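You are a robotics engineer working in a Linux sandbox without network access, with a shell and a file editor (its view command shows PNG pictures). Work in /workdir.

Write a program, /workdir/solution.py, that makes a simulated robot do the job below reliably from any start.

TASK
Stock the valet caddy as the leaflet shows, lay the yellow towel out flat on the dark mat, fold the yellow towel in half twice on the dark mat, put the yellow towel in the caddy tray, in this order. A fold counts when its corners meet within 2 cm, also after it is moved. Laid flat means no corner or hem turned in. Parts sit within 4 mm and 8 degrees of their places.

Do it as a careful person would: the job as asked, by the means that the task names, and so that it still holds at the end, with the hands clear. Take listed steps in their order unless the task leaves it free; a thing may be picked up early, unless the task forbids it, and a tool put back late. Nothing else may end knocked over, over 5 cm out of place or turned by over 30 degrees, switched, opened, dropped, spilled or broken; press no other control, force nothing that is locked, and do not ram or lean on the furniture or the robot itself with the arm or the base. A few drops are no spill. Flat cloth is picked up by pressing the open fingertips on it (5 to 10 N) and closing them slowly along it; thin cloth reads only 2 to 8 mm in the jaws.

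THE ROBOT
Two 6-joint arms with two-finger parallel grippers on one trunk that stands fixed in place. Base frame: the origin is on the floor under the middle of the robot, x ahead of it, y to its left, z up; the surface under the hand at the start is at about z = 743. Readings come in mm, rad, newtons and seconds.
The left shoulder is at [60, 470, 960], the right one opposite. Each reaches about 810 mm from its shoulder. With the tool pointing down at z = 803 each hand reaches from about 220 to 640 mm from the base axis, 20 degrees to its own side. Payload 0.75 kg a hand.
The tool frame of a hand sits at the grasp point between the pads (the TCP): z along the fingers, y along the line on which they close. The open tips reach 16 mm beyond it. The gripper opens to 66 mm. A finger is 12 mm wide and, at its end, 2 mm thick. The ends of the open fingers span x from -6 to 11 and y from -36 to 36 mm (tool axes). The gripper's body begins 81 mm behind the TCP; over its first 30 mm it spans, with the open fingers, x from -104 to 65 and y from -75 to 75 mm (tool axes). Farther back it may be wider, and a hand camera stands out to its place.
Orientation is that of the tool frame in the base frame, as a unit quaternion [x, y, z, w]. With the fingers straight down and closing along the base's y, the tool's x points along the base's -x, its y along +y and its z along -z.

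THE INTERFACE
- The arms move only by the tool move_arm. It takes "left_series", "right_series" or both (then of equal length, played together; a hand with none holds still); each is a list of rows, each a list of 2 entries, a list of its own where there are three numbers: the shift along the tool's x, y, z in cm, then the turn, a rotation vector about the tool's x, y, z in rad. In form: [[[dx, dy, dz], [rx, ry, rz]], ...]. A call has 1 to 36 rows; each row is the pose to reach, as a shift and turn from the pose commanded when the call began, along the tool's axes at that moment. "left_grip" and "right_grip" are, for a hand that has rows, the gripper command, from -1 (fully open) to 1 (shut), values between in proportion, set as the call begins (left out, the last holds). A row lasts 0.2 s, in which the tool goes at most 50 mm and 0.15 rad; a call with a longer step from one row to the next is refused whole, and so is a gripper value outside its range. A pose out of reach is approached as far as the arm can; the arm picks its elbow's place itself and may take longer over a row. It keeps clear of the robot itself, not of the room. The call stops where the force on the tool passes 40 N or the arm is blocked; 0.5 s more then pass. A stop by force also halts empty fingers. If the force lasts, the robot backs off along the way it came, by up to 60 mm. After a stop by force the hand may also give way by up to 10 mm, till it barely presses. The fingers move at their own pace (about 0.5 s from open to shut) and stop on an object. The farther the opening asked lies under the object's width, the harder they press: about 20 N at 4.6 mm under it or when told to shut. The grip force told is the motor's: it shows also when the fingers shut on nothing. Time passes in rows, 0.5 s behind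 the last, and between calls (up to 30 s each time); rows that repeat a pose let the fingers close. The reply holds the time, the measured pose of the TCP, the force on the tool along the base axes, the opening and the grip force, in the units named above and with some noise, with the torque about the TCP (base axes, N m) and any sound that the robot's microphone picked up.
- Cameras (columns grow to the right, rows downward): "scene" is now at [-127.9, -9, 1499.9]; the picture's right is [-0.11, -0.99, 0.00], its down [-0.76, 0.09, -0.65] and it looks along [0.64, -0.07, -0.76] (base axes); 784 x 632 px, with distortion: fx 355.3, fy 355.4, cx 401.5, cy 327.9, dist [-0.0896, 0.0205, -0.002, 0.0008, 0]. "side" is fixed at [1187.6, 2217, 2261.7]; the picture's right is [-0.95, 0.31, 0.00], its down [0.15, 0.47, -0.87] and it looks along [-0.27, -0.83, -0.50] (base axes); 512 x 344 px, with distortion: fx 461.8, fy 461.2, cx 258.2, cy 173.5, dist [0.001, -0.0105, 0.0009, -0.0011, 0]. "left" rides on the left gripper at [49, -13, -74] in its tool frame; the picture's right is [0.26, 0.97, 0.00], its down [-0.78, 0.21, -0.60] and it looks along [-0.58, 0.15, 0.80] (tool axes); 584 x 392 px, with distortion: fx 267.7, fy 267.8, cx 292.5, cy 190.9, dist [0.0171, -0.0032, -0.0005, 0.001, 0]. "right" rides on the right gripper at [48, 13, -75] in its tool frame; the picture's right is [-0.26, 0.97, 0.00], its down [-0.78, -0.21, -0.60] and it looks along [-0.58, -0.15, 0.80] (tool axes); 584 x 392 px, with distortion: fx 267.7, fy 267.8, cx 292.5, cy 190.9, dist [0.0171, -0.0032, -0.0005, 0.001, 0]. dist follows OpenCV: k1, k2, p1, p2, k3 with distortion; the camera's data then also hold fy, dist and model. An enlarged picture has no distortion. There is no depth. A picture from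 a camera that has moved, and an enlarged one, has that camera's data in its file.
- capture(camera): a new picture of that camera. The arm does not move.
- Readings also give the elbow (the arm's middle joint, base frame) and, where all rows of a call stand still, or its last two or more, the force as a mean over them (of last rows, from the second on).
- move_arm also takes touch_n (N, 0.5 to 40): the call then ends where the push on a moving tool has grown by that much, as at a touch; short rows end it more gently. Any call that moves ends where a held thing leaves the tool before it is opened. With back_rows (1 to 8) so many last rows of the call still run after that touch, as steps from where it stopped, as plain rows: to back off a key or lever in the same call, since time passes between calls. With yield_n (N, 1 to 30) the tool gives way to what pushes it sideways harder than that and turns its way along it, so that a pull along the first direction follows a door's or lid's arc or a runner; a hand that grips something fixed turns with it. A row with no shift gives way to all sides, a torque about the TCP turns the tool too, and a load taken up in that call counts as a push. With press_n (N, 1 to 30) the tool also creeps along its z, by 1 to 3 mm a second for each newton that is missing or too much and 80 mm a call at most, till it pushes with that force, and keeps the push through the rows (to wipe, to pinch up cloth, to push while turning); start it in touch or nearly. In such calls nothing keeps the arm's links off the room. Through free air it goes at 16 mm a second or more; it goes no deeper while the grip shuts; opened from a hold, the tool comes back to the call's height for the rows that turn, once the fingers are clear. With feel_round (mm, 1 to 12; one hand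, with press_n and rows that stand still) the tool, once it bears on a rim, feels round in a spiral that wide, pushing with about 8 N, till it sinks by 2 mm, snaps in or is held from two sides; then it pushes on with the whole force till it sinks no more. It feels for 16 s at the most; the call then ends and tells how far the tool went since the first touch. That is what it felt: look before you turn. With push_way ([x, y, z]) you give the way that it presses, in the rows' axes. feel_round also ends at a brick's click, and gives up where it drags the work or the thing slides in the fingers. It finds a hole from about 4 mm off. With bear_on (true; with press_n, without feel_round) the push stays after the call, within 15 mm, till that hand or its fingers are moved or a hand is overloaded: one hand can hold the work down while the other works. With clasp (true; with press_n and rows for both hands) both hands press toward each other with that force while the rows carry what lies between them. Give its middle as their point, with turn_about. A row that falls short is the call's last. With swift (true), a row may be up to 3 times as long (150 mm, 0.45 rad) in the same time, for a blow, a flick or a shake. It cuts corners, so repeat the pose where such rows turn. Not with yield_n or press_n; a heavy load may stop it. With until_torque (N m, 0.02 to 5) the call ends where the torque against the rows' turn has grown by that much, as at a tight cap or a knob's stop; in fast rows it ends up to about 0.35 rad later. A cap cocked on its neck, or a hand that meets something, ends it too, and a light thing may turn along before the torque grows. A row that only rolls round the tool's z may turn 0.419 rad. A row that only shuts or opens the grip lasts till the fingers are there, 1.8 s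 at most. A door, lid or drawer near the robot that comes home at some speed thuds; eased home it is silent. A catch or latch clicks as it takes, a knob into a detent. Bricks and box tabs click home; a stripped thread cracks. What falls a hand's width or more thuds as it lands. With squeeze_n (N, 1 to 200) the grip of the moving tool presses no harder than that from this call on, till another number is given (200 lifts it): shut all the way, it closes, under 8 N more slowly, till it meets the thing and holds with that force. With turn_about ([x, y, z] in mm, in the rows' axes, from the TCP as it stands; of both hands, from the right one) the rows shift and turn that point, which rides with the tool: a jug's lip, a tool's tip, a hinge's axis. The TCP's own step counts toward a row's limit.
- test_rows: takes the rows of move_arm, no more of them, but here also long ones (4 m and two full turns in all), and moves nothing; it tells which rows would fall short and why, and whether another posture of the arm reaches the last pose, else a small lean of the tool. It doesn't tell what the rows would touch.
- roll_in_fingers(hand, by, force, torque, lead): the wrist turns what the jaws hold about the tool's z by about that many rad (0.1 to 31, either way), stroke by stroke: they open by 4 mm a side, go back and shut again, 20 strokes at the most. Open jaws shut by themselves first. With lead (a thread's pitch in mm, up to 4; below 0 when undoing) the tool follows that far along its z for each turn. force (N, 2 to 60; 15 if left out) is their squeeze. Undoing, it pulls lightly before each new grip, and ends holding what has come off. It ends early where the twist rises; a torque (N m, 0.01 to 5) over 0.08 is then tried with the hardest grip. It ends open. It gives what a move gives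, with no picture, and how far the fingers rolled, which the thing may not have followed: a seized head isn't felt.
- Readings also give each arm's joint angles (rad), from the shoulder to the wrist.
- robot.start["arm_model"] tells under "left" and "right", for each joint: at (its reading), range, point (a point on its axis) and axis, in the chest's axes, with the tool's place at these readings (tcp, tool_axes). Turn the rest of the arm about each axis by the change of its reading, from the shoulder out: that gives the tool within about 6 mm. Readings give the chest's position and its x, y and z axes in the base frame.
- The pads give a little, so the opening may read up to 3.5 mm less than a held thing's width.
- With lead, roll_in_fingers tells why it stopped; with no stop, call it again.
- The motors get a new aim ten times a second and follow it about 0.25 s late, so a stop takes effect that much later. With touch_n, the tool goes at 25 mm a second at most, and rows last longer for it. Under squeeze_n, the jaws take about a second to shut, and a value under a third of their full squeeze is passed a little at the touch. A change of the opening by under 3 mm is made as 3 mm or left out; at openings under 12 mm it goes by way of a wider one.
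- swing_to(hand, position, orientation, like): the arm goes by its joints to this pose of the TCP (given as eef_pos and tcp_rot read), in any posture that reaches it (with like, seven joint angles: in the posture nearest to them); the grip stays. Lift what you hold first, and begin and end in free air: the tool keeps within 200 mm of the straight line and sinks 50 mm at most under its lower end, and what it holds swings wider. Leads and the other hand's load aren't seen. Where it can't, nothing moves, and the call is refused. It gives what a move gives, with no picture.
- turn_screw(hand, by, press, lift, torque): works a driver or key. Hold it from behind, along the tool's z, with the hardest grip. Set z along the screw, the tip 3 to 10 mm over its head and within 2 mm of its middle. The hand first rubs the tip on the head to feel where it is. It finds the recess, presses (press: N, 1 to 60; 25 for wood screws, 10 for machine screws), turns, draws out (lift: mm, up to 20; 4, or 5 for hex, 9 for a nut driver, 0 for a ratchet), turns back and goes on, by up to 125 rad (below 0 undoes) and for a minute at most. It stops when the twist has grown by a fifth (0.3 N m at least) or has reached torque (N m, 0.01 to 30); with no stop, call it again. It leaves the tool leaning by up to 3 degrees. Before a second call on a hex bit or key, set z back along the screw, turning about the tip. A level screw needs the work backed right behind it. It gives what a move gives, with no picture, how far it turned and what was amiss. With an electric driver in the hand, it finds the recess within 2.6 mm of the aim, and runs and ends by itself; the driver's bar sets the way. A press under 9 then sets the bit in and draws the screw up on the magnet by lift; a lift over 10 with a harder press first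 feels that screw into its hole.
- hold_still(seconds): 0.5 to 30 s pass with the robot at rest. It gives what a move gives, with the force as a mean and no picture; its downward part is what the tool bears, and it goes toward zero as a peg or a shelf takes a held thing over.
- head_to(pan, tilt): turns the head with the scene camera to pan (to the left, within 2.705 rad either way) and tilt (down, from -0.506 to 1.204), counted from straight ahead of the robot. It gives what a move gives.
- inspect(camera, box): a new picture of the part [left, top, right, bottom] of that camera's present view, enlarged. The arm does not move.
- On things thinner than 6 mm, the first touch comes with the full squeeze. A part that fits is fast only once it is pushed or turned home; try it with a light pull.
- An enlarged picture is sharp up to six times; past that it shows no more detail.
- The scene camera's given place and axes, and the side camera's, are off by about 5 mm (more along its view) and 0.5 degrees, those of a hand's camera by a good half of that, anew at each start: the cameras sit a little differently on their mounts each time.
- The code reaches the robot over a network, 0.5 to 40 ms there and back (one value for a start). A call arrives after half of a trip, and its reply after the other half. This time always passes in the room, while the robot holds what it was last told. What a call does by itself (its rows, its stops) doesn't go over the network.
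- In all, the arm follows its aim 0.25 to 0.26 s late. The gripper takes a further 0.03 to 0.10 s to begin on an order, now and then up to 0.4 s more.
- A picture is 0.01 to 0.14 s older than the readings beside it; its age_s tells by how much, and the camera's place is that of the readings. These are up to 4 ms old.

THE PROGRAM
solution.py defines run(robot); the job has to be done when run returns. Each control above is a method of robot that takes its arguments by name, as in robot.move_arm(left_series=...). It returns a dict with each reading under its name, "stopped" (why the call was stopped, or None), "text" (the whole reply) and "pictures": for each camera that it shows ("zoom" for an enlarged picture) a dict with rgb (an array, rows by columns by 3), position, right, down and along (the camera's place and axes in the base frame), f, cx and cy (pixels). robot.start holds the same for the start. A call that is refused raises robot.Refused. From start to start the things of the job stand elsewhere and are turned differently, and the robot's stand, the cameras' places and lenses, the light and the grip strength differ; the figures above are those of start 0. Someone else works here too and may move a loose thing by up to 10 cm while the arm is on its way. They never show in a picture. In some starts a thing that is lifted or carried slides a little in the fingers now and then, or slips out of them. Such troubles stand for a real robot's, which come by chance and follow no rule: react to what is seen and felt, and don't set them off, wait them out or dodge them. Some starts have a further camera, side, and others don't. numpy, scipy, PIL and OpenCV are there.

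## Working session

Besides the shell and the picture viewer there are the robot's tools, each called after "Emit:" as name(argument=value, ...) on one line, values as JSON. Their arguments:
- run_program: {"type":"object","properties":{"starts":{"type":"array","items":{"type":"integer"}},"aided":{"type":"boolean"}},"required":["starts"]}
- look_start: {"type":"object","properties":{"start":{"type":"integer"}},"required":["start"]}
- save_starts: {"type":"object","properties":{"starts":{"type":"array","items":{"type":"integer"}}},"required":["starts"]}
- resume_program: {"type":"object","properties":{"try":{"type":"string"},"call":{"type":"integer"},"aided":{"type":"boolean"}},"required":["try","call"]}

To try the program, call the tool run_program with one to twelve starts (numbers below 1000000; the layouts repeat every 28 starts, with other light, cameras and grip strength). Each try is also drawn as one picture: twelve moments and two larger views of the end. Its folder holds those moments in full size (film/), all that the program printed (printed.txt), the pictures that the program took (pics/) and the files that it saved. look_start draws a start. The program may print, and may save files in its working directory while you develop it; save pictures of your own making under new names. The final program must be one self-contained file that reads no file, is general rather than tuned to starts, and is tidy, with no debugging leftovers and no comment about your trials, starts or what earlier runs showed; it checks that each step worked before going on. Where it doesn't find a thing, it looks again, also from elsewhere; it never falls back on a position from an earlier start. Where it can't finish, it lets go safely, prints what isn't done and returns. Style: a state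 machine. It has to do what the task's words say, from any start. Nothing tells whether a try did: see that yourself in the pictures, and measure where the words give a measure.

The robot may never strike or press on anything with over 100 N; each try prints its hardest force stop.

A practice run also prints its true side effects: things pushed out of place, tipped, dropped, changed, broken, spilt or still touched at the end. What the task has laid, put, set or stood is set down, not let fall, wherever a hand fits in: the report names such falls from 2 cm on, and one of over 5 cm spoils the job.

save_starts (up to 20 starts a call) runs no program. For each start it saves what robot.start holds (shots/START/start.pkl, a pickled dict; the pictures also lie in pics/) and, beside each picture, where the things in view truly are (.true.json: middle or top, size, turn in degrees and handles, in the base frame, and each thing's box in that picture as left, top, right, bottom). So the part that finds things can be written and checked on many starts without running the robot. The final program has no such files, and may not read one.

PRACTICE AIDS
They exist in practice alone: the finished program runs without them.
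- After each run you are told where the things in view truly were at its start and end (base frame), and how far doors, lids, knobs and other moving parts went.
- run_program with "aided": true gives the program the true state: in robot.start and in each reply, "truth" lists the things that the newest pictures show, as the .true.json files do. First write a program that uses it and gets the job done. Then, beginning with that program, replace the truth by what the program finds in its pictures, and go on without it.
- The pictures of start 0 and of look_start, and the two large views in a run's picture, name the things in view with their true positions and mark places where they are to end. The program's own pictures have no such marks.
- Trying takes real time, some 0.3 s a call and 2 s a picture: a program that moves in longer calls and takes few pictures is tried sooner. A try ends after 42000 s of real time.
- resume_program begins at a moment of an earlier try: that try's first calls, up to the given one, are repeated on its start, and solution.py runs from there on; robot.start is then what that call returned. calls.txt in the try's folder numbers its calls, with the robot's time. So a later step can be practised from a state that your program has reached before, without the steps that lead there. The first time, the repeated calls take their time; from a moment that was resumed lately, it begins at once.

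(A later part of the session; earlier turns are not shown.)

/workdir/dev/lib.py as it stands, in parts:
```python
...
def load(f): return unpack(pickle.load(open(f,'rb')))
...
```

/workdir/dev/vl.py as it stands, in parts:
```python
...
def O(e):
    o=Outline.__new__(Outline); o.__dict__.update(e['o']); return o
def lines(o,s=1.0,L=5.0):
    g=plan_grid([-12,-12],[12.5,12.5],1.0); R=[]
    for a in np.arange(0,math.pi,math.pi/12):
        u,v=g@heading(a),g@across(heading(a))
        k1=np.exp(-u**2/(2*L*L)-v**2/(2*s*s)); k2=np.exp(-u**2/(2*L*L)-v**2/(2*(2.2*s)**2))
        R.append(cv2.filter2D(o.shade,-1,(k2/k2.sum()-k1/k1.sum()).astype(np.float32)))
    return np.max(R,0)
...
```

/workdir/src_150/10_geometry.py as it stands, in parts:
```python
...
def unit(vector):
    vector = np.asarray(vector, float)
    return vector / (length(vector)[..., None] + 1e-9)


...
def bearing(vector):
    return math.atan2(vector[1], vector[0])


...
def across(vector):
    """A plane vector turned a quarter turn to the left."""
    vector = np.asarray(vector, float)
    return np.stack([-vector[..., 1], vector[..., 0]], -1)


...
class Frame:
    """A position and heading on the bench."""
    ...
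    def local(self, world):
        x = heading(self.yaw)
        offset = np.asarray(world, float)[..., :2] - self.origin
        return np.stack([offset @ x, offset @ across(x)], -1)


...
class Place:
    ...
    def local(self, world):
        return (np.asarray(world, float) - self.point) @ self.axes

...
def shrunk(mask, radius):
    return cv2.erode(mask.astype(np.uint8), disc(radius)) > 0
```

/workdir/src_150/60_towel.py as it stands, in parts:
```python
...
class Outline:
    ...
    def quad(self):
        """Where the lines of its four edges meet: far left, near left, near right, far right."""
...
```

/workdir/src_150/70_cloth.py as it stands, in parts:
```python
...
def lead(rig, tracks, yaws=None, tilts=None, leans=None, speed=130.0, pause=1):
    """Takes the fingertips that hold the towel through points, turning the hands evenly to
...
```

View /workdir/view/a.png

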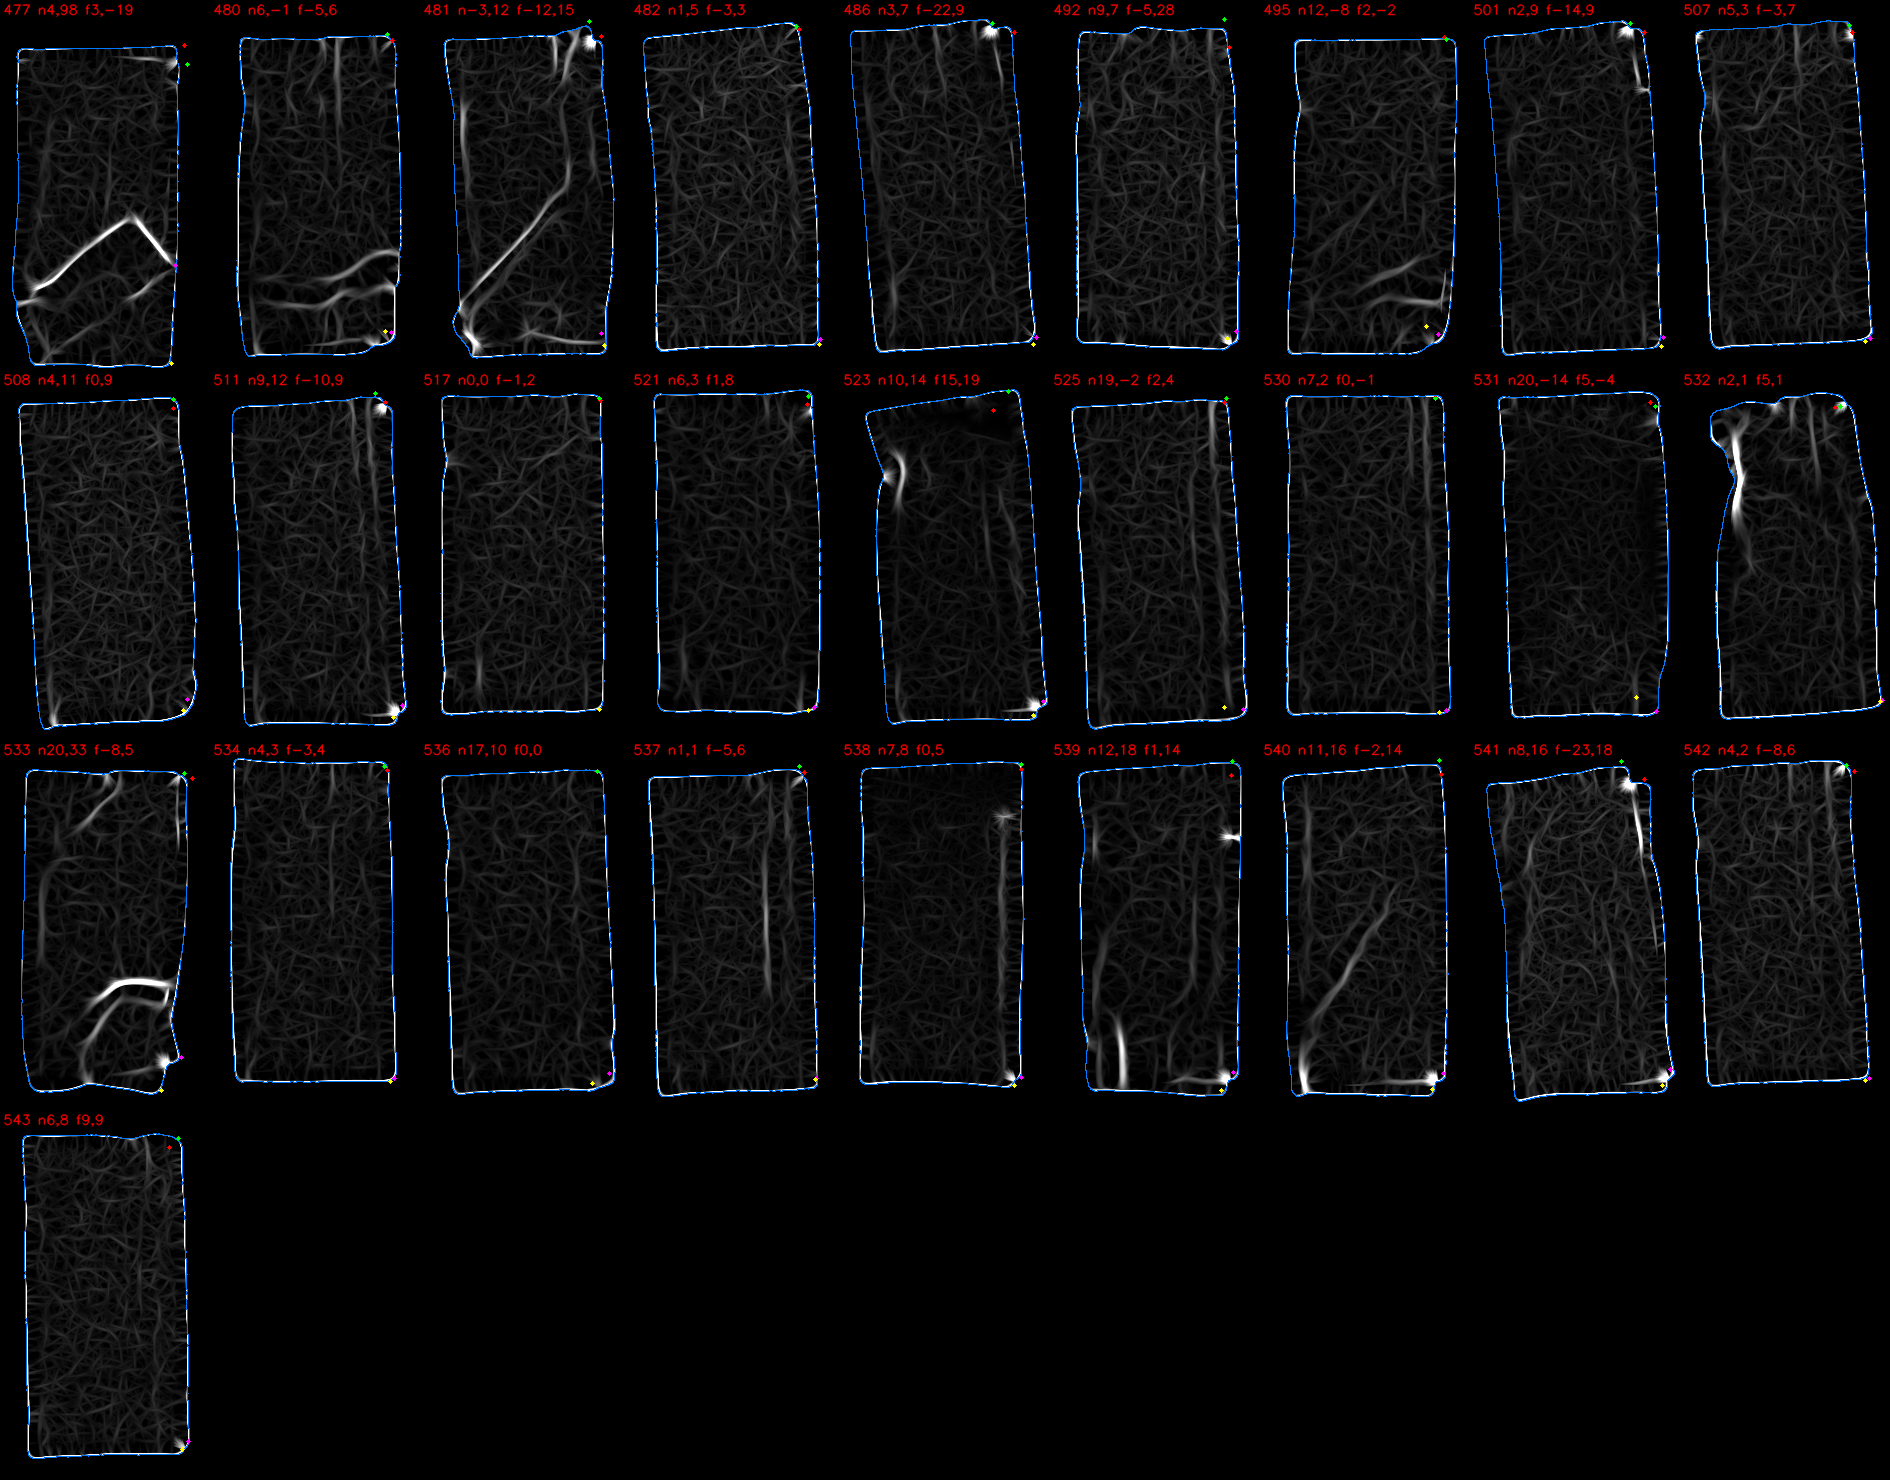

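```bash
cd /workdir/dev; cat > t24.py <<'E'
import sys,glob,re,numpy as np
R={0:[],1:[]}
for n in (137,138,146,148,150):
  for r in sorted(glob.glob(f'/workdir/runs/{n}_start*')):
    I=None; on=False
    for l in open(r+'/log.txt'):
        g=lambda i=0:np.array(eval(re.findall(r'\[-?[\d.]+,[-\d.,]+\]',l)[i]))
        if 'TOWEL before' in l:
            B=np.array(eval(re.search(r'\[\[.*?\]\]',l)[0])); d=B[:,:2]-B[:,:2].mean(0); I=[int((d@w).argmax()) for w in ([1,-1],[-1,-1],[-1,1],[1,1])]
        if I is None: continue
        if on and '  down' in l: down=g()
        if on and '  pressed' in l: pr=g()
        if on and '  drag' in l: miss=g(); lead=g(1)
        m=re.search(r'TOWEL (\w+) (\[\[.*?\]\])',l)
        if m:
            N=np.array(eval(m[2]))[I]
            if m[1]=='turned': k=0; on=True
            elif m[1]=='swept' and k<2:
                D=(N-C)[:,:2]; D=np.c_[-D[:,1],D[:,0]]; R[k].append(np.r_[D.ravel(),-miss[1],miss[0],-lead[1],lead[0],down[:2]]); k+=1
                if '-v' in sys.argv and n>140: print(r[-3:],'NF'[k-1],' '.join('L%d(%d,%d)'%(i+1,*d.round()) for i,d in enumerate(D)),'miss',miss,'lead',lead,'down',down,pr)
            C=N
for k in R:
    A=np.array(R[k]); print('NF'[k],len(A)); print(' median',np.median(A,0).round(1).reshape(-1,2).tolist()); print(' mad',np.median(abs(A-np.median(A,0)),0).round(1).reshape(-1,2).tolist())
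    top=2 if k==0 else 1; x=A[:,2*top]; 
    for j in range(4): print('  L%d v ~'%(j+1),np.polyfit(x,A[:,2*j+1],1).round(2),'u ~',np.polyfit(x,A[:,2*j],1).round(2))
E
python3 t24.py -v | cut -c1-170
```

```text
477 N L1(0,0) L2(1,0) L3(0,0) L4(-5,0) miss [-0.75 -1.75] lead [ -6.4 -13.1] down [-1.61 -1.23  1.55] [ 308.9 -136.9  744.6]
477 F L1(0,0) L2(-5,2) L3(0,4) L4(0,0) miss [ 0.92 -1.35] lead [-3.  -6.3] down [1.43 0.82 3.51] [ 547.3 -133.5  748.1]
479 N L1(0,0) L2(0,0) L3(-15,-4) L4(0,-1) miss [-0.18 -2.21] lead [ -1.4 -13.5] down [ 0.14 -0.09  1.17] [ 326.4 -140.9  745.6]
480 N L1(0,0) L2(0,0) L3(-8,-5) L4(10,-11) miss [ 1.75 -1.28] lead [ 1.9 -7.6] down [-0.27  0.67  4.45] [ 319.  -142.7  745.1]
480 F L1(0,0) L2(-12,3) L3(0,1) L4(0,0) miss [ 0.83 -0.39] lead [  3.7 -14.5] down [-1.18  0.54  3.65] [ 545.5 -142.1  747.3]
481 N L1(0,0) L2(0,0) L3(-16,-10) L4(0,0) miss [ 1.36 -1.59] lead [  2.4 -10.1] down [0.   1.23 4.03] [ 342.1 -154.5  746.6]
481 F L1(0,0) L2(-19,4) L3(10,6) L4(0,0) miss [ 1.26 -1.93] lead [  1.2 -18.6] down [ 0.49 -0.79  3.8 ] [ 582.7 -137.3  749.2]
482 N L1(0,0) L2(0,0) L3(-3,-3) L4(0,0) miss [0.53 0.56] lead [-0.3 -5.7] down [0.59 0.34 4.26] [ 323.6 -114.1  745.8]
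482 F L1(0,1) L2(-11,-1) L3(3,3) L4(0,0) miss [ 1.13 -1.94] lead [  4.7 -15. ] down [-0.53  0.1   3.38] [ 556.  -102.2  749.4]
486 N L1(0,0) L2(0,5) L3(39,3) L4(0,0) miss [-0.24  0.45] lead [-0.4 -5.8] down [ 0.11 -0.76  3.23] [ 306.2 -145.7  745.4]
486 F L1(0,1) L2(-21,8) L3(4,11) L4(0,1) miss [-0.23 -1.68] lead [-4.9 -9.6] down [2.52 1.34 4.63] [ 554.5 -133.3  748.4]
492 N L1(0,0) L2(0,0) L3(-9,-2) L4(0,0) miss [-0.02 -1.12] lead [-2.7 -6.8] down [0.31 0.76 3.44] [ 316.5 -109.4  745.5]
492 F L1(1,-2) L2(-13,6) L3(7,4) L4(0,0) miss [ 0.44 -1.53] lead [ -1.4 -15.6] down [-0.43  0.9   4.51] [ 549.6 -107.6  749.5]
495 N L1(0,0) L2(0,0) L3(-1,0) L4(1,-3) miss [1.3  0.23] lead [ 0.6 -6. ] down [0.57 0.96 4.  ] [ 320.7 -140.7  745.4]
495 F L1(0,0) L2(-3,3) L3(3,-2) L4(0,0) miss [-1.4  -1.53] lead [-10.1   1.1] down [ 0.47 -0.35  2.95] [ 548.6 -137.8  749. ]
496 N L1(0,0) L2(13,1) L3(3,3) L4(30,-5) miss [ 1.81 -0.86] lead [ 1.7 -7.2] down [0.28 0.14 4.29] [ 362.7 -131.7  744.8]
501 N L1(0,0) L2(1,-2) L3(-9,-2) L4(0,0) miss [ 0.58 -0.06] lead [-0.4 -6.3] down [0.19 0.17 2.74] [ 318.6 -106.   746. ]
501 F L1(1,0) L2(-12,1) L3(4,3) L4(0,0) miss [ 0.73 -0.76] lead [  5.3 -15.4] down [-0.69  0.36  3.85] [554.5 -94.1 750.2]
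507 N L1(0,0) L2(0,0) L3(-1,1) L4(-1,0) miss [-0.2  -1.41] lead [ -2.5 -11.2] down [0.28 0.2  3.33] [ 319.7 -133.7  745.1]
507 F L1(0,0) L2(-14,5) L3(3,7) L4(0,0) miss [ 1.32 -2.56] lead [  3.1 -17.1] down [0.88 1.23 4.48] [ 552.9 -124.9  748.2]
508 N L1(0,0) L2(0,0) L3(1,1) L4(5,3) miss [ 0.63 -0.92] lead [-0.1 -7.2] down [-0.57 -0.48  2.92] [ 321.9 -125.5  744.4]
508 F L1(-2,1) L2(-11,5) L3(1,3) L4(0,0) miss [ 0.67 -1.66] lead [  0.9 -14.1] down [-0.32  0.1   1.66] [ 547.7 -123.   748. ]
511 N L1(0,0) L2(2,-2) L3(-7,0) L4(0,0) miss [-0.4  -1.55] lead [ -1.4 -11.9] down [ 0.29 -0.04  2.73] [ 356.7 -130.1  746.3]
511 F L1(0,0) L2(-14,4) L3(4,5) L4(0,0) miss [ 0.38 -2.14] lead [  1.1 -16.3] down [0.6  2.15 4.3 ] [ 585.  -115.7  750. ]
517 N L1(0,0) L2(1,-2) L3(-1,-1) L4(0,0) miss [ 0.76 -2.15] lead [ 0.1 -8.4] down [-0.16 -0.83  3.15] [ 319.  -123.6  745.3]
517 F L1(0,0) L2(-10,2) L3(3,5) L4(0,0) miss [ 1.66 -2.44] lead [  3.3 -17.4] down [0.19 0.59 2.96] [ 548.9 -127.2  747.4]
521 N L1(0,0) L2(1,1) L3(13,1) L4(0,0) miss [-0.94 -3.61] lead [-5.7 -8.6] down [0.75 0.61 3.29] [ 323.5 -118.1  745.4]
521 F L1(-2,0) L2(-11,3) L3(4,5) L4(0,0) miss [ 1.14 -2.79] lead [  2.5 -14.9] down [-0.69 -2.26  1.79] [ 549.1 -128.5  748.8]
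523 N L1(1,0) L2(2,-5) L3(-8,-1) L4(0,0) miss [-0.33 -0.87] lead [ -0.8 -13.9] down [0.64 0.57 3.52] [ 325.7 -128.7  745.1]
523 F L1(0,0) L2(-10,6) L3(6,8) L4(0,0) miss [ 1.36 -2.02] lead [  2.8 -19.2] down [0.01 0.85 4.46] [ 556.8 -108.6  749.4]
525 N L1(0,0) L2(0,0) L3(-4,0) L4(0,-2) miss [-0.35 -2.22] lead [-2.1 -8.3] down [0.88 1.71 4.44] [ 323.2 -126.8  745.6]
525 F L1(0,1) L2(-12,7) L3(6,7) L4(0,0) miss [ 0.13 -1.77] lead [ -0.8 -13.5] down [0.87 1.07 3.5 ] [ 549.  -121.6  746.7]
530 N L1(0,0) L2(2,-3) L3(-2,-3) L4(0,0) miss [ 1.53 -0.73] lead [ 2.4 -9.3] down [-0.43 -1.16  3.12] [ 314.1 -104.4  746.1]
530 F L1(0,1) L2(-6,1) L3(2,5) L4(0,0) miss [ 1.4  -0.99] lead [  6.2 -14.9] down [-1.18 -0.42  2.53] [545.4 -97.3 749. ]
531 N L1(0,0) L2(0,-1) L3(-2,-1) L4(0,0) miss [ 1.25 -0.62] lead [ 1.  -6.9] down [-0.1  -0.41  2.45] [ 316.5 -118.9  745.8]
531 F L1(0,0) L2(-7,3) L3(2,5) L4(0,1) miss [ 0.07 -1.45] lead [ -0.1 -14.2] down [-1.7  -1.43  1.3 ] [ 545.  -125.6  748.2]
532 N L1(0,0) L2(0,0) L3(-3,-1) L4(0,0) miss [ 1.24 -1.91] lead [ 1.1 -8.2] down [-0.03 -0.08  3.85] [ 354.8 -125.2  745.7]
532 F L1(0,0) L2(1,1) L3(1,2) L4(0,0) miss [ 0.67 -1.92] lead [  0.9 -18.6] down [3.  2.1 5.3] [579.2 -92.3 749.6]
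533 N L1(0,0) L2(2,-4) L3(-24,-5) L4(0,0) miss [ 1.49 -0.89] lead [  6.5 -11.4] down [-0.32  0.91  3.53] [ 341.3 -136.1  745.5]
533 F L1(0,2) L2(-15,6) L3(0,-1) L4(0,0) miss [ 2.1  -2.68] lead [  6. -16.] down [-0.08  0.26  3.33] [ 538.1 -135.9  747.4]
534 N L1(0,0) L2(2,4) L3(25,-1) L4(0,0) miss [-1.38 -1.88] lead [-2.19 -0.15] down [ 0.11 -0.72  3.11] [ 353.8 -124.6  745.5]
534 F L1(-1,0) L2(-13,5) L3(3,8) L4(0,0) miss [ 1.   -2.19] lead [  1.  -18.7] down [ 0.34 -1.4   2.86] [ 579.4 -128.9  749.4]
536 N L1(0,0) L2(0,-1) L3(2,4) L4(7,-6) miss [-1.57 -0.96] lead [4.49 0.74] down [-0.74 -0.4   2.45] [ 315.6 -138.9  745. ]
536 F L1(0,0) L2(-4,0) L3(2,2) L4(0,0) miss [ 1.61 -1.26] lead [  5.8 -16.9] down [0.39 0.46 2.4 ] [ 548.7 -129.6  747.6]
537 N L1(0,0) L2(0,-3) L3(-2,-2) L4(0,-1) miss [-0.24 -1.18] lead [ -0.6 -14.4] down [-0.1  -0.56  3.74] [ 343.9 -125.7  746.3]
537 F L1(0,0) L2(-12,4) L3(4,5) L4(0,0) miss [ 0.76 -2.21] lead [  1.7 -18.7] down [1.5 2.5 5.5] [ 574.7 -119.8  750. ]
538 N L1(0,0) L2(2,-2) L3(-7,-3) L4(0,0) miss [ 1.54 -1.16] lead [ 1.1 -7.4] down [-0.47  0.18  3.03] [318.9 -95.5 746.5]
538 F L1(0,0) L2(-7,5) L3(9,9) L4(0,0) miss [ 0.14 -2.42] lead [ -3.  -12.2] down [-0.54  0.67  3.64] [552.  -88.5 750.4]
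539 N L1(0,-1) L2(1,-2) L3(-7,-1) L4(0,0) miss [ 0.49 -0.93] lead [ -0.4 -13.1] down [2.   0.23 3.46] [ 355.3 -118.9  746.5]
539 F L1(0,1) L2(-1,4) L3(6,7) L4(0,0) miss [-1.04 -0.82] lead [-7.3 -0.9] down [ 0.08 -0.72  2.62] [ 582.7 -117.8  750. ]
540 N L1(0,0) L2(1,0) L3(-5,0) L4(0,0) miss [-0.01 -1.98] lead [ -1.6 -11.4] down [1.29 1.29 4.06] [ 324.8 -130.7  745. ]
540 F L1(-1,-1) L2(14,2) L3(6,5) L4(0,0) miss [ 0.06 -1.56] lead [-7.3 -2.8] down [2.9 1.8 6.1] [ 545.  -129.2  746.5]
541 N L1(0,0) L2(2,-4) L3(-4,-2) L4(-1,0) miss [ 1.7  -0.33] lead [  5.9 -10.7] down [-0.87 -2.47  2.3 ] [319.2 -99.  745. ]
541 F L1(0,0) L2(-24,5) L3(2,9) L4(0,0) miss [ 2.2  -2.47] lead [  5.5 -16.7] down [ 0.46 -1.15  1.67] [552.5 -88.5 749.6]
542 N L1(0,0) L2(0,1) L3(5,1) L4(0,0) miss [-0.25  0.3 ] lead [ 6. -0.] down [-1.41 -2.07  2.31] [ 317.8 -133.6  745.8]
542 F L1(1,0) L2(-14,5) L3(0,6) L4(0,0) miss [ 0.59 -2.29] lead [  1.6 -14. ] down [1.32 1.85 4.82] [ 550.4 -122.   748.9]
543 N L1(0,0) L2(0,0) L3(-2,-1) L4(0,0) miss [ 0.84 -1.43] lead [  0.1 -13. ] down [0.4  0.   3.56] [326.7 -94.9 745.5]
543 F L1(2,1) L2(-7,-1) L3(0,1) L4(0,0) miss [ 1.04 -0.59] lead [  3.2 -13.4] down [ 0.1  -0.99  2.72] [544.9 -93.3 749.4]
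N 58
 median [[0.0, 0.0], [0.0, 0.0], [-2.0, -1.0], [0.0, 0.0], [1.2, -0.1], [7.4, -0.6], [-0.0, 0.2]]
 mad [[0.0, 0.0], [0.0, 0.0], [3.0, 2.0], [0.0, 0.0], [0.6, 0.8], [3.4, 1.6], [0.5, 0.6]]
  L1 v ~ [ 0.   -0.02] u ~ [-0.    0.02]
  L2 v ~ [ 0.11 -0.49] u ~ [-0.02  0.76]
  L3 v ~ [ 0.12 -1.6 ] u ~ [ 1. -0.]
  L4 v ~ [ 0.01 -1.47] u ~ [0.05 2.03]
F 56
 median [[0.0, 0.0], [-9.5, 3.5], [2.0, 3.5], [0.0, 0.0], [1.7, 0.2], [10.9, -1.4], [0.2, 0.3]]
 mad [[0.0, 0.0], [3.5, 1.5], [2.0, 2.5], [0.0, 0.0], [0.6, 0.8], [4.6, 4.1], [0.6, 0.6]]
  L1 v ~ [0.  0.3] u ~ [-0.03 -0.1 ]
  L2 v ~ [-0.16  2.28] u ~ [1. 0.]
  L3 v ~ [-0.11  2.46] u ~ [-0.01  2.72]
  L4 v ~ [-0.    0.06] u ~ [-0.    0.02]
```

```bash
cd /workdir/dev; cat > t25.py <<'E'
from vl import *
A=[]
for e in pickle.load(open('/tmp/strips.pkl','rb')):
    o=O(e); C=e['C']
    try: q=o.quad()
    except Trouble: continue
    way=unit(q[0]-q[1]); side=-across(way); F=Frame(q.mean(0),bearing(way)); P=F.local(o.border)
    def ln(a,b):
        s=(P[:,1]>a)&(P[:,1]<b); return np.median(P[s&(P[:,0]>100),0]),np.median(P[s&(P[:,0]<-100),0])
    r=ln(-60,-30); l=ln(30,60)
    n=(C[2]-C[3])[:2]; f=(C[1]-C[0])[:2]
    A.append((e['run'],e['tag'],n@way,f@way,r[0]-r[1]-320,l[0]-l[1]-320,r[0]-l[0],r[1]-l[1],n@side,f@side))
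for tag in('laid','swept'):
    print(tag)
    for a in sorted([a for a in A if a[1]==tag],key=lambda a:a[4]): 
        if int(a[0][:3])>140 or tag=='swept': print(' ',a[0],'n%4.0f f%4.0f | right%4.0f left%4.0f | farskew%4.0f nearskew%4.0f | lateral %4.0f %4.0f'%a[2:])
E
python3 t25.py
```

```text
laid
  150:532 n   0 f   0 | right -31 left  -5 | farskew -15 nearskew  10 | lateral    4    4
  150:533 n  36 f   1 | right -18 left  -4 | farskew  -2 nearskew  12 | lateral   49   20
  146:496 n   4 f  18 | right -17 left -15 | farskew  11 nearskew  13 | lateral   29    7
  146:479 n  -6 f  -8 | right -11 left  -5 | farskew  -1 nearskew   5 | lateral    9   31
  146:480 n  -7 f   3 | right  -8 left  -3 | farskew   5 nearskew  10 | lateral   24    7
  146:495 n  -8 f  -2 | right  -8 left  -6 | farskew   6 nearskew   8 | lateral   26    4
  146:489 n  -6 f -15 | right  -7 left -20 | farskew   9 nearskew  -4 | lateral  -30  -27
  146:492 n   5 f  20 | right  -4 left -12 | farskew   5 nearskew  -3 | lateral   11    8
  146:482 n   2 f  -1 | right  -3 left  -9 | farskew   4 nearskew  -2 | lateral    7   14
  150:537 n  -3 f   5 | right  -1 left  -3 | farskew   2 nearskew   1 | lateral   -1    7
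  146:477 n  94 f -21 | right  -1 left  -4 | farskew   4 nearskew   2 | lateral   -4    8
  148:507 n  -5 f   2 | right   1 left  -3 | farskew   4 nearskew   1 | lateral    2   11
  150:543 n   8 f  11 | right   1 left   1 | farskew   2 nearskew   2 | lateral    8   18
  148:508 n  10 f   5 | right   1 left   2 | farskew  -1 nearskew   0 | lateral    7    9
  150:541 n  -4 f   8 | right   1 left  -2 | farskew   5 nearskew   2 | lateral    9   14
  148:517 n  -4 f   2 | right   1 left  -3 | farskew   4 nearskew   1 | lateral   -2    8
  148:530 n  -0 f   2 | right   1 left  -4 | farskew   1 nearskew  -4 | lateral    7    4
  150:542 n  -5 f   0 | right   1 left  -1 | farskew   3 nearskew   1 | lateral   -1    7
  146:501 n  -1 f   1 | right   2 left  -3 | farskew   4 nearskew  -1 | lateral   12   14
  150:534 n  -5 f  -5 | right   2 left   1 | farskew  -0 nearskew  -2 | lateral  -24    7
  148:525 n -11 f  -2 | right   3 left  -1 | farskew   1 nearskew  -2 | lateral   17   14
  150:538 n   4 f   4 | right   4 left  -4 | farskew   7 nearskew  -1 | lateral   17    6
  148:521 n  -3 f   4 | right   4 left  -5 | farskew   2 nearskew  -6 | lateral  -11    9
  146:486 n -16 f -15 | right   4 left  -3 | farskew   2 nearskew  -5 | lateral  -40   18
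  146:481 n  30 f  13 | right   5 left  -2 | farskew   7 nearskew   0 | lateral   19    4
  148:531 n -17 f  -6 | right   5 left  -1 | farskew   6 nearskew   0 | lateral   20   12
  148:511 n   7 f   7 | right   5 left  -3 | farskew   4 nearskew  -4 | lateral   12    2
  150:536 n  -2 f   1 | right   6 left  -1 | farskew   5 nearskew  -2 | lateral   20    4
  148:523 n   7 f  18 | right   7 left  -2 | farskew  10 nearskew   1 | lateral   12   24
  150:539 n  12 f  12 | right  10 left   0 | farskew   5 nearskew  -5 | lateral   13    1
  150:540 n  11 f  11 | right  10 left  -1 | farskew  11 nearskew  -1 | lateral   10  -18
swept
  150:532 n   1 f   1 | right -32 left  -3 | farskew -15 nearskew  13 | lateral    2    5
  138:460 n   1 f   3 | right -19 left  -7 | farskew   2 nearskew  15 | lateral   19    4
  138:457 n -30 f  -5 | right -17 left  -6 | farskew -16 nearskew  -5 | lateral    7   68
  138:463 n -14 f   4 | right -15 left  -4 | farskew  -2 nearskew  10 | lateral  -30   -7
  138:455 n  -3 f  14 | right -11 left  -6 | farskew  -0 nearskew   4 | lateral   -3   -6
  137:424 n -10 f   9 | right -11 left  -4 | farskew   0 nearskew   8 | lateral    2   -5
  146:495 n  -8 f  -2 | right  -5 left  -6 | farskew   5 nearskew   4 | lateral   12    2
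  138:457 n  -9 f  22 | right  -5 left  -5 | farskew   6 nearskew   6 | lateral   24  -35
  137:428 n -14 f  -6 | right  -5 left   0 | farskew  -3 nearskew   2 | lateral    9    8
  138:466 n   6 f  -2 | right  -3 left  -1 | farskew  -2 nearskew   1 | lateral   11   -0
  137:433 n -15 f   6 | right  -3 left  -7 | farskew   2 nearskew  -2 | lateral  -11   -1
  148:517 n   0 f   2 | right  -3 left  -3 | farskew   3 nearskew   2 | lateral    0   -1
  138:463 n   3 f  -4 | right  -2 left  -1 | farskew   3 nearskew   4 | lateral   17   20
  146:480 n  -1 f   6 | right  -2 left  -3 | farskew   6 nearskew   5 | lateral    6   -5
  138:471 n  20 f   7 | right  -2 left  -0 | farskew   8 nearskew   9 | lateral   -4   14
  138:470 n -10 f   4 | right  -2 left   1 | farskew  -3 nearskew   1 | lateral   -9    9
  148:530 n   2 f  -1 | right  -2 left  -3 | farskew   1 nearskew   0 | lateral    7    0
  138:455 n  -2 f   1 | right  -2 left  -2 | farskew  -1 nearskew  -1 | lateral    1   -9
  146:477 n  98 f -19 | right  -2 left  -4 | farskew   4 nearskew   2 | lateral    1    4
  150:534 n   3 f   4 | right  -1 left   0 | farskew  -0 nearskew   1 | lateral    4   -3
  137:426 n   2 f   2 | right  -1 left  -3 | farskew   2 nearskew   0 | lateral   10   -2
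  138:450 n -25 f   8 | right  -1 left  -5 | farskew  -0 nearskew  -5 | lateral  -30   -1
  137:425 n   1 f   2 | right  -0 left  -3 | farskew  -0 nearskew  -3 | lateral    1   -2
  150:543 n   8 f   9 | right  -0 left   1 | farskew  -0 nearskew   1 | lateral    6    9
  137:439 n  -8 f   3 | right  -0 left  -5 | farskew   3 nearskew  -1 | lateral   23   -3
  138:460 n   1 f   2 | right   0 left  -5 | farskew   6 nearskew   1 | lateral    4   -0
  137:436 n   3 f   7 | right   0 left  -0 | farskew   0 nearskew  -0 | lateral    3   -5
  150:536 n  10 f   0 | right   0 left  -1 | farskew   2 nearskew  -0 | lateral   17    0
  146:492 n   7 f  28 | right   0 left  -9 | farskew   6 nearskew  -4 | lateral    9   -5
  138:460 n  11 f  16 | right   0 left  -4 | farskew   1 nearskew  -3 | lateral   12   -4
  138:451 n -22 f  -5 | right   1 left  -3 | farskew  -3 nearskew  -6 | lateral    1   43
  150:542 n   2 f   6 | right   1 left  -3 | farskew   2 nearskew  -2 | lateral    4   -8
  148:507 n   3 f   7 | right   1 left  -3 | farskew   4 nearskew   1 | lateral    5   -3
  150:537 n   1 f   6 | right   1 left  -3 | farskew   4 nearskew   1 | lateral    1   -5
  148:525 n  -3 f   4 | right   1 left   0 | farskew   2 nearskew   1 | lateral   19    2
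  150:533 n  33 f   5 | right   1 left   1 | farskew   2 nearskew   1 | lateral   19   -8
  148:521 n   3 f   8 | right   1 left  -3 | farskew   2 nearskew  -3 | lateral    6    1
  137:421 n   8 f   8 | right   2 left  -4 | farskew   4 nearskew  -1 | lateral   13   -2
  146:482 n   5 f   3 | right   2 left  -5 | farskew   5 nearskew  -2 | lateral    1   -3
  137:444 n   5 f  12 | right   3 left   0 | farskew   3 nearskew   1 | lateral   10   -8
  148:508 n  11 f   9 | right   3 left   3 | farskew  -2 nearskew  -1 | lateral    5    1
  138:466 n   8 f   4 | right   3 left  -1 | farskew   0 nearskew  -4 | lateral    7   -3
  148:531 n -15 f  -4 | right   3 left   0 | farskew   2 nearskew  -2 | lateral   20    5
  150:538 n   8 f   5 | right   4 left  -5 | farskew   7 nearskew  -1 | lateral    7   -0
  146:481 n  12 f  15 | right   4 left  -2 | farskew   6 nearskew  -0 | lateral   -3  -11
  146:486 n   7 f  11 | right   5 left   2 | farskew   2 nearskew  -1 | lateral    4  -21
  137:445 n   9 f  30 | right   6 left  -4 | farskew   5 nearskew  -4 | lateral   10   20
  150:541 n  15 f  19 | right   6 left  -4 | farskew   8 nearskew  -3 | lateral    9  -22
  138:462 n -12 f  -7 | right   7 left  -5 | farskew  15 nearskew   3 | lateral  -22    5
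  148:511 n  12 f   9 | right   7 left  -2 | farskew   3 nearskew  -5 | lateral   10  -10
  146:501 n   9 f  10 | right   8 left  -0 | farskew   7 nearskew  -2 | lateral    3  -13
  138:471 n   8 f  12 | right   8 left   3 | farskew   4 nearskew  -2 | lateral    1   -8
  148:523 n  14 f  19 | right   9 left  -3 | farskew  13 nearskew   0 | lateral   10   15
  137:430 n  16 f  18 | right  10 left  -3 | farskew  12 nearskew  -0 | lateral   10    1
  150:540 n  16 f  14 | right  12 left   0 | farskew   8 nearskew  -3 | lateral   11   -2
  150:539 n  18 f  14 | right  12 left   2 | farskew   5 nearskew  -4 | lateral   12    1
```

```bash
cd /workdir; grep -n "class State" -A32 src/80_stock.py; cd dev; python3 - <<'E'
from vl import *
v=[]
for e in S:
    if e['tag'] in('fold2','tidied'):
        o=O(e); r=lines(o); m=shrunk(o.mask,15); v.append((np.median(r[m]),np.percentile(r[m],90),e['tag'][0]))
for t in 'ft':
    a=np.array([x[:2] for x in v if x[2]==t]); print(t,np.percentile(a[:,0],[0,10,50,90,100]).round(4),np.percentile(a[:,1],[0,10,50,90]).round(4))
E
sed -n 1,200p dry2.py
```

```text
3:class State(IntEnum):
4-    CALIBRATE = auto()
5-    READ_LEAFLET = auto()
6-    FIND_CADDY = auto()
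7-    FIND_PARTS = auto()
8-    NEXT_PART = auto()
9-    STAND_UP = auto()
10-    HAND_OVER = auto()
11-    SEAT_PART = auto()
12-    CHECK_STOCK = auto()
13-    FIND_TOWEL = auto()
14-    DRAW_OUT = auto()
15-    DOUBLE = auto()
16-    TAKE_SECOND = auto()
17-    OPEN_OUT = auto()
18-    STROKE = auto()
19-    STRETCH = auto()
20-    SPREAD = auto()
21-    TURN_BACK = auto()
22-    FOLD_ONCE = auto()
23-    MATCH_ONCE = auto()
24-    FOLD_AGAIN = auto()
25-    MATCH_AGAIN = auto()
26-    STOW = auto()
27-    CHECK_TRAY = auto()
28-    DONE = auto()
29-
30-
31-class Stocking:
32-    """The states that find the bench's things and stock the caddy."""
33-
34-    def __init__(self, robot):
35-        self.rig = Rig(robot)
f [0. 0. 0. 0. 0.] [0. 0. 0. 0.]
t [0. 0. 0. 0. 0.] [0. 0. 0. 0.]
"""dry2.py [-v] [-f] layouts.. : kinematic dry run of the towel states (-f: from the flat towel on)"""
from mock import *
import lib,traceback
g=vars(lib); nop=lambda *a,**k:None
class Dev: pass
g.update(hanging=nop,Dev=Dev,sweep_truth=nop,towel=lambda *a:np.zeros((4,3)),scene=nop,jaws=nop,snap=nop,closeup=nop,fold_dist=lambda *a:np.zeros(6),refresh_truth=nop,trace=lambda *a:print(*a) if '-v' in sys.argv else print('q',a[1],round(a[2]),a[5],end=' ') if a[0]=='LAID' else print('H%d%d'%a[1]+a[2][0],end=' ') if a[0]=='HEM' else print('shy',a[1],end=' ') if a[0]=='shy' else print('s',end='') if a[0]=='smoothing' else print('B',end=' ') if a[0]=='VARIANT slack' else None,has_cloth=lambda *a:True)
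def rect(c,w,h,a=0.): return Frame(np.array(c,float),a).world(np.array([[1,1],[-1,1],[-1,-1],[1,-1]])*[w/2,h/2])
_mc=lib.match_edges
def mc(rig,arm,c,o,l,ways,*a,**k):
    base=rig.polys[0]; look=rig.look; first=[]
    def lk(arm):
        first.append(arm.place.tip[:2]); rig.polys=[base,base+first[-1]-first[0]+np.array([11,-7])[:len(ways)]@ways]; return look(arm)
    rig.look=lk
    try: return _mc(rig,arm,c,o,l,ways,*a,**k)
    finally: rig.look=look; rig.polys=[base]
g['match_edges']=mc; g['VARIANT']=lambda j:1; g['LAX']=False
def dry(n):
    off=np.array(eval(os.environ.get('OFF','0,0')),float)
    job=make(n); rig=job.rig; L,R=rig.arms; job.locate_caddy=lambda *a:rig.rest(R)
    te=job.take_end
    def take():
        o=te(); q=job.towel.quad(); rig.polys=[rect([max(428,job.mat.origin[0]-42)+25-80,q[:,1].mean()],160,163)]
        return o
    job.take_end=take
    st=State.FIND_TOWEL; c=job.mat.world([110,370]); rig.polys=[c+np.array([[-160,0],[-60,-100],[80,-70],[80,70],[-60,100]])]; seq=[]; leans={}
    spot=job.on_mat_near(EASY_REACH); spot2=spot.clip([0,-25],[413,25])
    if '-f' in sys.argv: rig.polys=[rect(spot2+off,320,320)]; job.left_at=spot2; job.towel=1; job.spreads=2
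    try:
        while st is not State.DONE and len(seq)<60:
            rig.state=st.name; rig.taut=314-2*26+4; rig.maxlean=0
            if st is State.DOUBLE: h=L.place.tip[:2]; rig.polys=[h+np.array([[0,0],[-90,-290],[0,-390],[90,-290]])]; rig.taut=330
            if st is State.TAKE_SECOND: h=L.place.tip[:2]; rig.polys=[h+np.array([[0,0],[-195,-195],[0,-390]])]
            if st is State.OPEN_OUT: rig.polys=[rect(spot+off,298,298)]
            if st is State.SPREAD: rig.polys=[rect(spot2+off-[5,0],297,320)]
            if st is State.TURN_BACK: rig.polys=[rect(spot+off,320,320)]
            if st is State.MATCH_ONCE: rig.polys=[rect(job.left_at+[5,-11]+off/2,320,163)]
            if st is State.CHECK_TRAY: rig.polys=[rect(job.caddy.world(TRAY_MIDDLE),150,150,job.caddy.yaw)]
            seq.append(st.name); was=st; st=getattr(job,st.name.lower())()

            if was.name in('FOLD_ONCE','FOLD_AGAIN'): leans[was.name[5]]=round(float(rig.maxlean),2)
        print(n,LAYOUTS[n][0],'ok',len(seq),spot,leans)
    except Exception as e:
        tb=traceback.extract_tb(sys.exc_info()[2]); print(n,LAYOUTS[n][0],seq[-1],repr(e)[:150],[(f.name,f.lineno) for f in tb[1:5]])
    for k,v in rig.worst.items():
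        if v[0]<{'floor':10,'hands':5,'deck':5,'parts':12}[k[0]]: print('    ',k,v)
    sys.stdout.flush(); return job
if __name__=='__main__':
    for n in [int(a) for a in sys.argv[1:] if a.isdigit()]: dry(n)
```

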